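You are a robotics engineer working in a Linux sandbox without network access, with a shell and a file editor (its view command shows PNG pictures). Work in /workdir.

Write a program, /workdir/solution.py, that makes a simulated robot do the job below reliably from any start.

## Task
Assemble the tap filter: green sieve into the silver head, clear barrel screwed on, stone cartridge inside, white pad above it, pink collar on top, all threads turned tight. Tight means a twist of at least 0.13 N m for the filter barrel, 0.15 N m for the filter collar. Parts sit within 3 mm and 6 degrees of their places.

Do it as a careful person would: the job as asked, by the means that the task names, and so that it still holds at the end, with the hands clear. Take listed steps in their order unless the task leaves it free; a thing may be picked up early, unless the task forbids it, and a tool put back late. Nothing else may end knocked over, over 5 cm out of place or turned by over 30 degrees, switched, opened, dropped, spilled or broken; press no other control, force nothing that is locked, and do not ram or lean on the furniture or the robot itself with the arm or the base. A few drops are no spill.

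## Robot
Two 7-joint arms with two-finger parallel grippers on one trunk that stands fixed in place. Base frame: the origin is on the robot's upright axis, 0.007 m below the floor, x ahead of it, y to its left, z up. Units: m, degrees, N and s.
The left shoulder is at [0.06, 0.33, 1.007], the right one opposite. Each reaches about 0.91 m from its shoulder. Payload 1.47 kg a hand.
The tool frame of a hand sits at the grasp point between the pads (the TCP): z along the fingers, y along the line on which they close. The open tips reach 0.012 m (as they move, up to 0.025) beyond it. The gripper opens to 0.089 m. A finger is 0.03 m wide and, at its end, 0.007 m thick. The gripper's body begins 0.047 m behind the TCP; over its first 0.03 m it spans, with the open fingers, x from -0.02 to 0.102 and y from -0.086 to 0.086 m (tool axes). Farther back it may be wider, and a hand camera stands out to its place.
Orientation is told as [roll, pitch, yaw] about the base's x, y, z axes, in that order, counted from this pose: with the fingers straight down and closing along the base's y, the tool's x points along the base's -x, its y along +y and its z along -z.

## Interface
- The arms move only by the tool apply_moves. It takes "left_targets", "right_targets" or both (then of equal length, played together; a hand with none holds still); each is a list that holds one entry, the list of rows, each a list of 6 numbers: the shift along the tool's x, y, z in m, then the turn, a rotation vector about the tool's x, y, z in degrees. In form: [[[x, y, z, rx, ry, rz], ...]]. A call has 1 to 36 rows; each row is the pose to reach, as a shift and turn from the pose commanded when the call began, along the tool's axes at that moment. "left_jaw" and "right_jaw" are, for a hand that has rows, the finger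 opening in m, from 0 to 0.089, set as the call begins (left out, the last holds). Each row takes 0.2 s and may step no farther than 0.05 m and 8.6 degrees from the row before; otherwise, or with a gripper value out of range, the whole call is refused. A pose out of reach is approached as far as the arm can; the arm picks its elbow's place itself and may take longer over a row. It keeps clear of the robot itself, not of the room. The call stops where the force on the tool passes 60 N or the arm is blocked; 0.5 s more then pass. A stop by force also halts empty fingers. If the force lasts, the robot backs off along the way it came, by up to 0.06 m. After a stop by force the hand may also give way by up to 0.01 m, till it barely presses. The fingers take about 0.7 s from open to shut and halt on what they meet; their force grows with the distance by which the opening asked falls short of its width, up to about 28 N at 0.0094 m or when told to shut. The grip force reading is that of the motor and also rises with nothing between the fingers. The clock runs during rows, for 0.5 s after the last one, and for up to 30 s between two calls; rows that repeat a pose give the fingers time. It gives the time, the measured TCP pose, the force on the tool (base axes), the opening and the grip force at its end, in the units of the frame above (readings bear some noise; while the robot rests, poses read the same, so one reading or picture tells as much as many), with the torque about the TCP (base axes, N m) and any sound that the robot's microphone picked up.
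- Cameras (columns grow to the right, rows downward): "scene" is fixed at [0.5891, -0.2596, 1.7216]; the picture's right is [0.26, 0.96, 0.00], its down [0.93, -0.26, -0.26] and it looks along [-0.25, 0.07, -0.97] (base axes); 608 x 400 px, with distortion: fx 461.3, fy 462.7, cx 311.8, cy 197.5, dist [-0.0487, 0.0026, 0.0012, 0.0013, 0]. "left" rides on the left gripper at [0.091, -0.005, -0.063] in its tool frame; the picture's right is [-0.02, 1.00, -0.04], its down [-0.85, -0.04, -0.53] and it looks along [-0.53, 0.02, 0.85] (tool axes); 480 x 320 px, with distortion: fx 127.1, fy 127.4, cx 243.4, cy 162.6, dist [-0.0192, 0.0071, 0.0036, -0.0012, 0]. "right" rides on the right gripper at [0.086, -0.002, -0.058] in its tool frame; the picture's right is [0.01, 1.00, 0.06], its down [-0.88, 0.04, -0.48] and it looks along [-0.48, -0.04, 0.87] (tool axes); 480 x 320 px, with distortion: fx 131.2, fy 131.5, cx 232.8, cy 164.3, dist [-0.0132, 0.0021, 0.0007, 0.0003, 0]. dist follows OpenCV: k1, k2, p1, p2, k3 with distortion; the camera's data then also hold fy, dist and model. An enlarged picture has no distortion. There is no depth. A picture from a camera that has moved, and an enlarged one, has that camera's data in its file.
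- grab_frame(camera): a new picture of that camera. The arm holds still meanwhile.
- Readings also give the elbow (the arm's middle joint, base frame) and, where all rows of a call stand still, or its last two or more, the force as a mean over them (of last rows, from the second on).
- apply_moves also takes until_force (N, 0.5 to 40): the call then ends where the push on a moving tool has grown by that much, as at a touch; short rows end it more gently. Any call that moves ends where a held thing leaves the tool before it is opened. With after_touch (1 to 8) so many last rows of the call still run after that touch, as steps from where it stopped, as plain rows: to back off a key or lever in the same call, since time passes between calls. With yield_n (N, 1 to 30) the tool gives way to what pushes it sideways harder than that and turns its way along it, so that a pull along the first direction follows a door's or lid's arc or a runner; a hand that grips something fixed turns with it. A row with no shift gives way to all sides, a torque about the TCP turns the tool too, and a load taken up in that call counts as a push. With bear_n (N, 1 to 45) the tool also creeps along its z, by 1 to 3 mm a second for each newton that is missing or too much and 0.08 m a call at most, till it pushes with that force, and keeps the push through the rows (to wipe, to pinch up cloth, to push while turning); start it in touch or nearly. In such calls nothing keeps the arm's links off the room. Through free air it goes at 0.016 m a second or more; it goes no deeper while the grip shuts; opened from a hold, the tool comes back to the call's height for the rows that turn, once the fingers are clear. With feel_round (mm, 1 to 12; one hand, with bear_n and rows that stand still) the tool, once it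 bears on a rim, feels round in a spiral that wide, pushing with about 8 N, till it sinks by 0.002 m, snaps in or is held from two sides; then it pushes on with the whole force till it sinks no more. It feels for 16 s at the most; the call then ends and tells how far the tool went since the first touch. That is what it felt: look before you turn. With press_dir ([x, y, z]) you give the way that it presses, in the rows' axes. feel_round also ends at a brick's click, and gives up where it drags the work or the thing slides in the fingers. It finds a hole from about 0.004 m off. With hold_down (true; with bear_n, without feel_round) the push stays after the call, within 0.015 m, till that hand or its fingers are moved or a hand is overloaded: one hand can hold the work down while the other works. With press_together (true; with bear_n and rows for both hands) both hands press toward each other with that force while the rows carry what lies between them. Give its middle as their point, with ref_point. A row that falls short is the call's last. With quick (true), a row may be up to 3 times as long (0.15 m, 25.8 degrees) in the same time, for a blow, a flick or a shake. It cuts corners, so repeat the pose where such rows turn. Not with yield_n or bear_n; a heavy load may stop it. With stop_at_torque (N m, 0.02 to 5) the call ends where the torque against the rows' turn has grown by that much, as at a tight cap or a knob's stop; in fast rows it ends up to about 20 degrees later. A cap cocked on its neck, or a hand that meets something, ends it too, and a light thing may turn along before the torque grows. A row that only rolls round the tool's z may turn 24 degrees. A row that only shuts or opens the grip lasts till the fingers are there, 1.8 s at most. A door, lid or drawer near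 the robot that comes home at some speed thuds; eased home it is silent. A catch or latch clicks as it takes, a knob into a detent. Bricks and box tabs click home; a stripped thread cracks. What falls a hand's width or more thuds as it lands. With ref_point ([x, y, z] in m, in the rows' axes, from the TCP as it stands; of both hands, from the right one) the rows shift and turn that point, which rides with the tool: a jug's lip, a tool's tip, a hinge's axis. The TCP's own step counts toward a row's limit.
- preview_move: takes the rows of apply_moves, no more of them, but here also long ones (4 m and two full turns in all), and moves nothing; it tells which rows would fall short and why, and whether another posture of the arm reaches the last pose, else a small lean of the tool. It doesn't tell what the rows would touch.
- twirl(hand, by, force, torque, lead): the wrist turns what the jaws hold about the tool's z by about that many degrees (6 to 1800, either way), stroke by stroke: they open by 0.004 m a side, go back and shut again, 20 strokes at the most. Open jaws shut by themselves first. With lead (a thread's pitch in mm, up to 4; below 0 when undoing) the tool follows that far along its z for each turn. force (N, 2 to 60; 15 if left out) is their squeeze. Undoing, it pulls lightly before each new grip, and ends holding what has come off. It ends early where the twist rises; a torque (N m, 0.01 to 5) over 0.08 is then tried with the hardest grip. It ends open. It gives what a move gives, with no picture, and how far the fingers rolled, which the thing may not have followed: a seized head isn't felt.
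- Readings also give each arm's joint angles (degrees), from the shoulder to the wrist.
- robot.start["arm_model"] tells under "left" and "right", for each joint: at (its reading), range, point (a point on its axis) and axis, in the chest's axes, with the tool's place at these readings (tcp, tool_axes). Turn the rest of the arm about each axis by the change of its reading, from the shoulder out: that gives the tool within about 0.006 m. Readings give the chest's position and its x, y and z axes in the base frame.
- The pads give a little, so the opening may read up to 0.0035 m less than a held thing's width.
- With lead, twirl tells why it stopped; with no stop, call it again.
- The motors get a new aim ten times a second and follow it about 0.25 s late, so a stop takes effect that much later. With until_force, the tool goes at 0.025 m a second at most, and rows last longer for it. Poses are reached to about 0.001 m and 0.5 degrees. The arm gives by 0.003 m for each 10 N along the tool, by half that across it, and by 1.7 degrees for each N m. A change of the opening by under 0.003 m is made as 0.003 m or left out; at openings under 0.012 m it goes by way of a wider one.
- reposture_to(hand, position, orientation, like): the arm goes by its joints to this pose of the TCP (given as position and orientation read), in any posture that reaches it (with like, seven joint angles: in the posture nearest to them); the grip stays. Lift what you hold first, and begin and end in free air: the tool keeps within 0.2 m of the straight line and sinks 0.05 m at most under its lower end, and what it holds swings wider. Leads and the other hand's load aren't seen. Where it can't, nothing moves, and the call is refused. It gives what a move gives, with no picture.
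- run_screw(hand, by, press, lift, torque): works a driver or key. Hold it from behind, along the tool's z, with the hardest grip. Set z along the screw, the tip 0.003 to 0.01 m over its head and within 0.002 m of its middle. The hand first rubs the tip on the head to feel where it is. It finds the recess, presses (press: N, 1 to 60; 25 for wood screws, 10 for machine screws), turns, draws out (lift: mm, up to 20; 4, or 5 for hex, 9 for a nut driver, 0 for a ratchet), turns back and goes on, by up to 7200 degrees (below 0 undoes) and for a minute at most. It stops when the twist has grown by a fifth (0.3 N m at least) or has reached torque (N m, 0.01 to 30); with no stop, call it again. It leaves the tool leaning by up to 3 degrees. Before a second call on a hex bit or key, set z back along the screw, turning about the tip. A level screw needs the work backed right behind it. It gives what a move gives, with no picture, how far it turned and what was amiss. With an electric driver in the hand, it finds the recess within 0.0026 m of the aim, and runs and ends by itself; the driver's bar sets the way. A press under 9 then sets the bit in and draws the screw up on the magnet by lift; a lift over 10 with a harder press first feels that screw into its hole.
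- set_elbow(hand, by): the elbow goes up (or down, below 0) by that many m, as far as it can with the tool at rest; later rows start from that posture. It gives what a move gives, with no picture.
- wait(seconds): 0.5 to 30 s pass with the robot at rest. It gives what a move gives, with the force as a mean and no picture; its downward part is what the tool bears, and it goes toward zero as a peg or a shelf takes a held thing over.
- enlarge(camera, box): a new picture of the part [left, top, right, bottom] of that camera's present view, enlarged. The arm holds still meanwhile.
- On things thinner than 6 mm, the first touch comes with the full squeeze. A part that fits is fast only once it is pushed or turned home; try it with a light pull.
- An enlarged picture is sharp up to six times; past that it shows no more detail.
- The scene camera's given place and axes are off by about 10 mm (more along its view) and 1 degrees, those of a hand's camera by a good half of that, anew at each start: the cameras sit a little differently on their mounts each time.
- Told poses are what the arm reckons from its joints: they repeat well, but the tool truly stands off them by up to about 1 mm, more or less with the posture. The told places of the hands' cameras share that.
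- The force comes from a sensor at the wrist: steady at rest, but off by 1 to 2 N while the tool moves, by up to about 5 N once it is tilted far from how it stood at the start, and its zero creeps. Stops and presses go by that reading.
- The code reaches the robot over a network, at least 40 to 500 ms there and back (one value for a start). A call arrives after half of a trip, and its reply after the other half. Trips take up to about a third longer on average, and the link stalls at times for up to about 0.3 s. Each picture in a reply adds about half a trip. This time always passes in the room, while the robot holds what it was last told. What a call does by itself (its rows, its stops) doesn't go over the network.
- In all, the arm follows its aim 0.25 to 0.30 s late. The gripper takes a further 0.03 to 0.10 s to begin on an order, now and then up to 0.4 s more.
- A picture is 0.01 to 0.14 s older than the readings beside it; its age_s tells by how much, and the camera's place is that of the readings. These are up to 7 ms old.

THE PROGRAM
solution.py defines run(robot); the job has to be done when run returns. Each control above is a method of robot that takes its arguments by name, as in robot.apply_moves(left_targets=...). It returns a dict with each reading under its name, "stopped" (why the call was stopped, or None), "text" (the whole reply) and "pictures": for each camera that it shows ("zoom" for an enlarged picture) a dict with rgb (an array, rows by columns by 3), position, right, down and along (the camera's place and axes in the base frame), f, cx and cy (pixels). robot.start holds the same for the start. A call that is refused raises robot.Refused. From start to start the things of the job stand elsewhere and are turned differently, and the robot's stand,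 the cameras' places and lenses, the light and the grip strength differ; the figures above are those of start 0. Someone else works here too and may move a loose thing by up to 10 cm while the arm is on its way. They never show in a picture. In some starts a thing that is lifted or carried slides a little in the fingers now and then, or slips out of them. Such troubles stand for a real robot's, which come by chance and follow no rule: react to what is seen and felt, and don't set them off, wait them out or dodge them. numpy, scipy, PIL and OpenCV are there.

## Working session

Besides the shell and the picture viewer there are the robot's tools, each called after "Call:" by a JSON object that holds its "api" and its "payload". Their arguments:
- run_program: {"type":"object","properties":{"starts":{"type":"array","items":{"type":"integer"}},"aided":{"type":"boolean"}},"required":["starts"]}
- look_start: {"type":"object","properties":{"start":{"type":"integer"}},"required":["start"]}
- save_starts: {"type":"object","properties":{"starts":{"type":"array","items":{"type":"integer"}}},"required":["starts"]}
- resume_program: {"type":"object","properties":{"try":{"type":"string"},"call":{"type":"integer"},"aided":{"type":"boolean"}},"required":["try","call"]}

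Start 0 reads:
time_s: 0.0
left_position: [0.4628, -0.0077, 1.0829]
left_orientation: [0.0, 0.0, 0.0]
left_force: [0.0, 0.0, 0.0]
left_torque: [0.0, 0.0, 0.0]
left_finger_gap: 0.0888
left_gripper_force: 0.1
left_joint angles: [31.5, 9.8, 9.6, 86.0, -1.7, 84.3, -138.9]
left_elbow: [0.142, 0.2699, 1.287]
right_position: [0.3847, -0.5121, 1.0815]
right_orientation: [0.0, 0.0, 0.0]
right_force: [0.0, 0.0, 0.0]
right_torque: [0.0, 0.0, 0.0]
right_finger_gap: 0.0888
right_gripper_force: 0.1
right_joint angles: [-62.4, -23.5, 26.3, 118.4, 10.3, 83.0, 140.7]
right_elbow: [0.046, -0.2539, 1.2942]
chest position: [0.0001, 0.0001, 1.007]
chest axes: [[1.0, -0.0003, 0.0], [0.0003, 1.0, 0.0], [0.0, 0.0, 1.0]]
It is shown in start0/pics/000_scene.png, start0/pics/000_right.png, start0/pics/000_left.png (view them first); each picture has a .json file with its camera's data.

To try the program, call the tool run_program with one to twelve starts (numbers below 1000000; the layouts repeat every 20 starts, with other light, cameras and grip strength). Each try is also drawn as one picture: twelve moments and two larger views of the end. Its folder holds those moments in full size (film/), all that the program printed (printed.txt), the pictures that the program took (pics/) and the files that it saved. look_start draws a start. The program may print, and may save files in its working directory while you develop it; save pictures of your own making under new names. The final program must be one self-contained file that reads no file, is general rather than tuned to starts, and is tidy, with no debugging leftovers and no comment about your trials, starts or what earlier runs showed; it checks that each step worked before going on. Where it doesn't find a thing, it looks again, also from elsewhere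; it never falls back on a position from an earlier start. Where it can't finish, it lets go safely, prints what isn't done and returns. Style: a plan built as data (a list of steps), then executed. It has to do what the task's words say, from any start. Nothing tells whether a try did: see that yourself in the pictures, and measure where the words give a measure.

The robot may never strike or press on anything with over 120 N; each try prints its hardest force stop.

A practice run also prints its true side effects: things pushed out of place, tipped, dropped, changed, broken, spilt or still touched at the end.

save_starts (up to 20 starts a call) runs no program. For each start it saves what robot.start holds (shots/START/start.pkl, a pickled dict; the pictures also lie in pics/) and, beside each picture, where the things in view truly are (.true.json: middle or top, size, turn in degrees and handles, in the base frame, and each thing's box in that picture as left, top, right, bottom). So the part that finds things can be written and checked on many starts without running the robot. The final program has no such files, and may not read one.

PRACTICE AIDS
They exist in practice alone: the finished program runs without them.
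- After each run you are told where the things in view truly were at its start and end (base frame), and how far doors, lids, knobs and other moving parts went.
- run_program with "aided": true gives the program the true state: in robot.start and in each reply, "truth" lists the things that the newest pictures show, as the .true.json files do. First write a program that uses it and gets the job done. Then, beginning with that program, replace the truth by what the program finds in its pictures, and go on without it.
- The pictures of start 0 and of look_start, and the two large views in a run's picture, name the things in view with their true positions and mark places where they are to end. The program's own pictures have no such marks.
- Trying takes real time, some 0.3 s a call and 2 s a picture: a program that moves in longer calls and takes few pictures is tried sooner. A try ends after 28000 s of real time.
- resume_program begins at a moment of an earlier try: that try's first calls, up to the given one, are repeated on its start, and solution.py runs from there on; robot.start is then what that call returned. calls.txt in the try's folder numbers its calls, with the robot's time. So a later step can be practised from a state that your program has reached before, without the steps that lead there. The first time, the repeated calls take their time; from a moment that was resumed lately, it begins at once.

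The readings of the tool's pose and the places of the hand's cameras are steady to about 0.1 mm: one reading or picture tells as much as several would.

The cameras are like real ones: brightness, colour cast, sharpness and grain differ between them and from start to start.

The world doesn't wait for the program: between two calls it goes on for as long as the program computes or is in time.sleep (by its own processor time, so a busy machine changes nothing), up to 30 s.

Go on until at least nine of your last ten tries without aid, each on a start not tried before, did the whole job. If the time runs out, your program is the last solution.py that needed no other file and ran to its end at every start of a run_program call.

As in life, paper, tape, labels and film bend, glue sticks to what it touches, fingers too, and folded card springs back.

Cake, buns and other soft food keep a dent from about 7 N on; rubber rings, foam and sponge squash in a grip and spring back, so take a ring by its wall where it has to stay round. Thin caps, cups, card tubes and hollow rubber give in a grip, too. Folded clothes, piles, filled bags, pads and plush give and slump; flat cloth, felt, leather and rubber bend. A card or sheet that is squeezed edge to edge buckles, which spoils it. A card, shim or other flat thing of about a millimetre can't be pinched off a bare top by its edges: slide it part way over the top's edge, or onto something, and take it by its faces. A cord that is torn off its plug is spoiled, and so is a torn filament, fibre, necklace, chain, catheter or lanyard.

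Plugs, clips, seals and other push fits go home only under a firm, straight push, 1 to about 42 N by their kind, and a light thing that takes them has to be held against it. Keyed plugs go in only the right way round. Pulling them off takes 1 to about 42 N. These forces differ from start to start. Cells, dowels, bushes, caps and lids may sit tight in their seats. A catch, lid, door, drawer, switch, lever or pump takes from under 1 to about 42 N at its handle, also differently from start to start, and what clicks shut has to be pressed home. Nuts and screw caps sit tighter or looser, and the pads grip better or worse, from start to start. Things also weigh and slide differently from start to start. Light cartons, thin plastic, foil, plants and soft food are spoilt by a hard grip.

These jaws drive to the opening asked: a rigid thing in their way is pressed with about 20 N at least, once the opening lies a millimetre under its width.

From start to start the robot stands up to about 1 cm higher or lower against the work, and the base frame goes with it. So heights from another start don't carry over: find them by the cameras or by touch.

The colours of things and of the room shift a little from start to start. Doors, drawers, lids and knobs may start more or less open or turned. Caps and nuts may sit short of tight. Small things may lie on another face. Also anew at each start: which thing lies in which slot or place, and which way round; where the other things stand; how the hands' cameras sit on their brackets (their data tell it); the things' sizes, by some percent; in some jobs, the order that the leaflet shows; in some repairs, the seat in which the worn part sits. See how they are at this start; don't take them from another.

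```bash
cd /workdir; ls -laR . | head -50; cat start0/pics/*.json; nproc; free -g; python3 -c "import cv2, numpy, scipy; print(cv2.__version__, numpy.__version__, scipy.__version__)"
```

```text
.:
total 16
drwxr-xr-x  4 agent agent 4096 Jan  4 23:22 .
drwxr-xr-x 22 root  root  4096 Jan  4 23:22 ..
drwxr-xr-x  2 agent agent 4096 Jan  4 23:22 pics
drwxr-xr-x  3 agent agent 4096 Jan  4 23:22 start0

./pics:
total 8
drwxr-xr-x 2 agent agent 4096 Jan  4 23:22 .
drwxr-xr-x 4 agent agent 4096 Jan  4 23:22 ..

./start0:
total 12
drwxr-xr-x 3 agent agent 4096 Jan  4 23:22 .
drwxr-xr-x 4 agent agent 4096 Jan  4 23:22 ..
drwxr-xr-x 2 agent agent 4096 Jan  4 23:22 pics

./start0/pics:
total 784
drwxr-xr-x 2 agent agent   4096 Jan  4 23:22 .
drwxr-xr-x 3 agent agent   4096 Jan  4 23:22 ..
-rw-r--r-- 1 agent agent    276 Jan  1  1970 000_left.json
-rw-r--r-- 1 agent agent 216774 Jan  1  1970 000_left.png
-rw-r--r-- 1 agent agent    279 Jan  1  1970 000_right.json
-rw-r--r-- 1 agent agent 255992 Jan  1  1970 000_right.png
-rw-r--r-- 1 agent agent    275 Jan  1  1970 000_scene.json
-rw-r--r-- 1 agent agent 303928 Jan  1  1970 000_scene.png
{"position": [0.3716, -0.0124, 1.1448], "right": [0.0211, 0.999, 0.0386], "down": [0.8471, -0.0384, 0.5302], "along": [0.5311, 0.0215, -0.847], "f": 127.1, "cx": 243.4, "cy": 162.6, "fy": 127.4, "dist": [-0.0192, 0.0071, 0.0036, -0.0012, 0], "model": "radial", "age_s": 0.044}{"position": [0.2995, -0.5146, 1.1406], "right": [-0.0151, 0.9983, -0.0567], "down": [0.8753, 0.0406, 0.4819], "along": [0.4834, -0.0424, -0.8744], "f": 131.2, "cx": 232.8, "cy": 164.3, "fy": 131.5, "dist": [-0.0132, 0.0021, 0.0007, 0.0003, 0], "model": "radial", "age_s": 0.043}{"position": [0.5891, -0.2596, 1.7216], "right": [0.2641, 0.9645, 0.0], "down": [0.9312, -0.255, -0.2604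], "along": [-0.2512, 0.0688, -0.9655], "f": 461.3, "cx": 311.8, "cy": 197.5, "fy": 462.7, "dist": [-0.0487, 0.0026, 0.0012, 0.0013, 0], "model": "radial", "age_s": 0.097}2
               total        used        free      shared  buff/cache   available
Mem:               3           0           3           0           0           3
Swap:              0           0           0
4.12.0 2.3.5 1.16.1
```

View /workdir/start0/pics/000_scene.png

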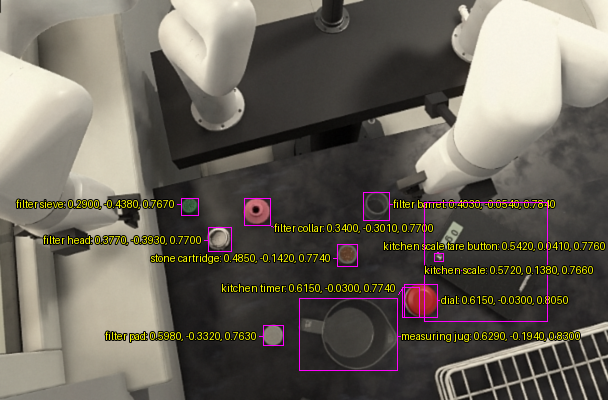

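View /workdir/start0/pics/000_right.png

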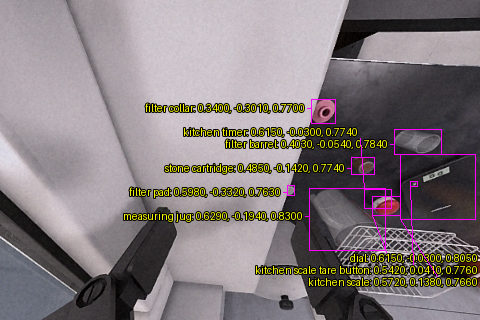

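View /workdir/start0/pics/000_left.png

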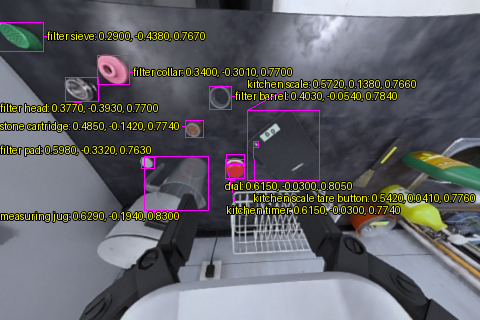

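Call:
{"api": "save_starts", "payload": {"starts": [0,1,2,3,4,5,6,7,8,9,10,11,12,13,14,15,16,17,18,19]}}

```text
shots/0: start.pkl, pics/000_scene.true.json, pics/000_right.true.json, pics/000_left.true.json
shots/1: start.pkl, pics/000_scene.true.json, pics/000_right.true.json, pics/000_left.true.json
shots/2: start.pkl, pics/000_scene.true.json, pics/000_right.true.json, pics/000_left.true.json
shots/3: start.pkl, pics/000_scene.true.json, pics/000_right.true.json, pics/000_left.true.json
shots/4: start.pkl, pics/000_scene.true.json, pics/000_right.true.json, pics/000_left.true.json
shots/5: start.pkl, pics/000_scene.true.json, pics/000_right.true.json, pics/000_left.true.json
shots/6: start.pkl, pics/000_scene.true.json, pics/000_right.true.json, pics/000_left.true.json
shots/7: start.pkl, pics/000_scene.true.json, pics/000_right.true.json, pics/000_left.true.json
shots/8: start.pkl, pics/000_scene.true.json, pics/000_right.true.json, pics/000_left.true.json
shots/9: start.pkl, pics/000_scene.true.json, pics/000_right.true.json, pics/000_left.true.json
shots/10: start.pkl, pics/000_scene.true.json, pics/000_right.true.json, pics/000_left.true.json
shots/11: start.pkl, pics/000_scene.true.json, pics/000_right.true.json, pics/000_left.true.json
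shots/12: start.pkl, pics/000_scene.true.json, pics/000_right.true.json, pics/000_left.true.json
shots/13: start.pkl, pics/000_scene.true.json, pics/000_right.true.json, pics/000_left.true.json
shots/14: start.pkl, pics/000_scene.true.json, pics/000_right.true.json, pics/000_left.true.json
shots/15: start.pkl, pics/000_scene.true.json, pics/000_right.true.json, pics/000_left.true.json
shots/16: start.pkl, pics/000_scene.true.json, pics/000_right.true.json, pics/000_left.true.json
shots/17: start.pkl, pics/000_scene.true.json, pics/000_right.true.json, pics/000_left.true.json
shots/18: start.pkl, pics/000_scene.true.json, pics/000_right.true.json, pics/000_left.true.json
shots/19: start.pkl, pics/000_scene.true.json, pics/000_right.true.json, pics/000_left.true.json
```

```bash
cd /workdir; ls shots/0/pics; cat shots/0/pics/000_scene.true.json; echo; python3 -c "
import pickle
d=pickle.load(open('shots/0/start.pkl','rb'))
for k,v in d.items():
    if k=='pictures':
        for c,p in v.items(): print(c,{a:(b if a!='rgb' else b.shape) for a,b in p.items()})
    else: print(k,':',v)
"
```

```text
000_left.json
000_left.png
000_left.true.json
000_right.json
000_right.png
000_right.true.json
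000_scene.json
000_scene.png
000_scene.true.json
{"time_s": 0.0, "things": [{"name": "filter head", "centre": [0.377, -0.393, 0.77], "size": [0.048, 0.048, 0.025], "yaw": -4.0, "tilt": 0, "foot_top_z": [0.757, 0.782], "box": [208, 227, 231, 251]}, {"name": "filter sieve", "centre": [0.29, -0.438, 0.767], "size": [0.032, 0.032, 0.02], "yaw": 91.0, "tilt": 0, "foot_top_z": [0.757, 0.778], "box": [181, 198, 198, 215]}, {"name": "stone cartridge", "centre": [0.485, -0.142, 0.774], "size": [0.04, 0.04, 0.033], "yaw": 43.0, "tilt": 0, "foot_top_z": [0.757, 0.79], "box": [337, 244, 357, 266]}, {"name": "filter pad", "centre": [0.598, -0.332, 0.763], "size": [0.039, 0.039, 0.011], "yaw": 31.0, "tilt": 0, "foot_top_z": [0.757, 0.768], "box": [263, 325, 283, 345]}, {"name": "filter barrel", "centre": [0.403, -0.054, 0.784], "size": [0.046, 0.046, 0.054], "yaw": -112.0, "tilt": 0, "foot_top_z": [0.757, 0.811], "box": [363, 192, 389, 220]}, {"name": "filter collar", "centre": [0.34, -0.301, 0.77], "size": [0.053, 0.053, 0.026], "yaw": -56.0, "tilt": 0, "foot_top_z": [0.757, 0.783], "box": [244, 198, 270, 225]}, {"name": "dial", "centre": [0.615, -0.03, 0.805], "moves": "turns", "axis": [0.0, 0.0, -1.0], "pivot": [0.615, -0.03, 0.797], "now": 0.0, "shut_open": [0.0, 355.0], "box": [404, 284, 437, 317]}, {"name": "kitchen scale tare button", "centre": [0.542, 0.041, 0.776], "handles": [[0.542, 0.041, 0.778]], "moves": "slides", "axis": [0.0, 0.0, -1.0], "now": -0.0, "shut_open": [0.0, 0.002], "box": [434, 253, 443, 261]}, {"name": "kitchen timer", "centre": [0.615, -0.03, 0.774], "size": [0.062, 0.062, 0.034], "yaw": -76.0, "tilt": 0, "foot_top_z": [0.757, 0.792], "box": [402, 287, 419, 317]}, {"name": "measuring jug", "centre": [0.629, -0.194, 0.83], "size": [0.173, 0.12, 0.145], "yaw":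 -115.0, "tilt": 0, "foot_top_z": [0.757, 0.902], "handles": [[0.595, -0.267, 0.837]], "box": [299, 298, 397, 370]}, {"name": "kitchen scale", "centre": [0.572, 0.138, 0.766], "size": [0.17, 0.22, 0.018], "yaw": -50.0, "tilt": 0, "foot_top_z": [0.757, 0.775], "box": [424, 202, 547, 321]}]}
stopped : None
text : time_s: 0.0
left_position: [0.4628, -0.0077, 1.0829]
left_orientation: [0.0, 0.0, 0.0]
left_force: [0.0, 0.0, 0.0]
left_torque: [0.0, 0.0, 0.0]
left_finger_gap: 0.0888
left_gripper_force: 0.1
left_joint angles: [31.5, 9.8, 9.6, 86.0, -1.7, 84.3, -138.9]
left_elbow: [0.142, 0.2699, 1.287]
right_position: [0.3847, -0.5121, 1.0815]
right_orientation: [0.0, 0.0, 0.0]
right_force: [0.0, 0.0, 0.0]
right_torque: [0.0, 0.0, 0.0]
right_finger_gap: 0.0888
right_gripper_force: 0.1
right_joint angles: [-62.4, -23.5, 26.3, 118.4, 10.3, 83.0, 140.7]
right_elbow: [0.046, -0.2539, 1.2942]
chest position: [0.0001, 0.0001, 1.007]
chest axes: [[1.0, -0.0003, 0.0], [0.0003, 1.0, 0.0], [0.0, 0.0, 1.0]]
time_s : 0.0
left_position : [0.4628, -0.0077, 1.0829]
left_orientation : [0.0, 0.0, 0.0]
left_force : [0.0, 0.0, 0.0]
left_torque : [0.0, 0.0, 0.0]
left_finger_gap : 0.0888
left_gripper_force : 0.1
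left_joint angles : [31.5, 9.8, 9.6, 86.0, -1.7, 84.3, -138.9]
left_elbow : [0.142, 0.2699, 1.287]
right_position : [0.3847, -0.5121, 1.0815]
right_orientation : [0.0, 0.0, 0.0]
right_force : [0.0, 0.0, 0.0]
right_torque : [0.0, 0.0, 0.0]
right_finger_gap : 0.0888
right_gripper_force : 0.1
right_joint angles : [-62.4, -23.5, 26.3, 118.4, 10.3, 83.0, 140.7]
right_elbow : [0.046, -0.2539, 1.2942]
chest position : [0.0001, 0.0001, 1.007]
chest axes : [[1.0, -0.0003, 0.0], [0.0003, 1.0, 0.0], [0.0, 0.0, 1.0]]
scene {'position': array([ 0.5891, -0.2596,  1.7216]), 'right': array([0.2641, 0.9645, 0.    ]), 'down': array([ 0.9312, -0.255 , -0.2604]), 'along': array([-0.2512,  0.0688, -0.9655]), 'f': 461.3, 'cx': 311.8, 'cy': 197.5, 'fy': 462.7, 'dist': array([-0.0487,  0.0026,  0.0012,  0.0013,  0.    ]), 'model': 'radial', 'age_s': 0.097, 'rgb': (400, 608, 3)}
right {'position': array([ 0.2995, -0.5146,  1.1406]), 'right': array([-0.0151,  0.9983, -0.0567]), 'down': array([0.8753, 0.0406, 0.4819]), 'along': array([ 0.4834, -0.0424, -0.8744]), 'f': 131.2, 'cx': 232.8, 'cy': 164.3, 'fy': 131.5, 'dist': array([-0.0132,  0.0021,  0.0007,  0.0003,  0.    ]), 'model': 'radial', 'age_s': 0.043, 'rgb': (320, 480, 3)}
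left {'position': array([ 0.3716, -0.0124,  1.1448]), 'right': array([0.0211, 0.999 , 0.0386]), 'down': array([ 0.8471, -0.0384,  0.5302]), 'along': array([ 0.5311,  0.0215, -0.847 ]), 'f': 127.1, 'cx': 243.4, 'cy': 162.6, 'fy': 127.4, 'dist': array([-0.0192,  0.0071,  0.0036, -0.0012,  0.    ]), 'model': 'radial', 'age_s': 0.044, 'rgb': (320, 480, 3)}
arm_model : {'left': {'at': [31.47, 9.84, 9.63, 86.03, -1.66, 84.26, -138.87], 'range': [[-175.0, 175.0], [-116.0, 118.0], [-175.0, 175.0], [-3.0, 181.0], [-175.0, 175.0], [-95.0, 178.0], [-175.0, 175.0]], 'point': [[0.06, 0.33, 0.0], [0.06, 0.33, 0.0], [0.1027, 0.3038, 0.2887], [0.1416, 0.2697, 0.2798], [0.4056, 0.0422, 0.3227], [0.4056, 0.0422, 0.3227], [0.4629, -0.0078, 0.2257]], 'axis': [[0.0, 0.0, -1.0], [0.5221, 0.8529, 0.0], [-0.1458, 0.0893, -0.9853], [0.6553, 0.7548, -0.0286], [-0.7495, 0.6544, 0.1], [0.6578, 0.7532, 0.0002], [-0.0002, -0.0001, 1.0]], 'slides': [False, False, False, False, False, False, False], 'tcp': [0.4629, -0.0078, 0.0759], 'tool_axes': [[-1.0, 0.0, -0.0002], [0.0, 1.0, 0.0001], [0.0002, 0.0001, -1.0]]}, 'right': {'at': [-62.37, -23.5, 26.34, 118.43, 10.31, 82.96, 140.72], 'range': [[-175.0, 175.0], [-116.0, 118.0], [-175.0, 175.0], [-3.0, 181.0], [-175.0, 175.0], [-95.0, 178.0], [-175.0, 175.0]], 'point': [[0.06, -0.33, 0.0], [0.06, -0.33, 0.0], [0.0058, -0.2265, 0.2687], [0.0465, -0.2539, 0.2875], [0.3258, -0.464, 0.3212], [0.3258, -0.464, 0.3212], [0.3847, -0.512, 0.2243]], 'axis': [[0.0, 0.0, 1.0], [0.886, 0.4637, 0.0], [-0.1849, 0.3533, 0.9171], [0.6052, 0.7761, -0.177], [0.7689, -0.6275, -0.1223], [0.6323, 0.7747, 0.0007], [0.0007, 0.0004, -1.0]], 'slides': [False, False, False, False, False, False, False], 'tcp': [0.3848, -0.512, 0.0745], 'tool_axes': [[-1.0, -0.0009, -0.0007], [-0.0009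, 1.0, 0.0004], [0.0007, 0.0004, -1.0]]}}
```

```bash
cd /workdir; mkdir -p tmp; python3 -c "
import pickle, numpy as np, cv2
for g in range(5):
    ims=[]
    for s in range(g*4,g*4+4):
        d=pickle.load(open(f'shots/{s}/start.pkl','rb'))
        im=d['pictures']['scene']['rgb'][:,:,::-1].copy()
        cv2.putText(im,str(s),(5,20),0,0.7,(0,255,255),2)
        ims.append(im)
    cv2.imwrite(f'tmp/sc{g}.png',np.vstack([np.hstack(ims[:2]),np.hstack(ims[2:])]))
"
```

```text
(no output)
```

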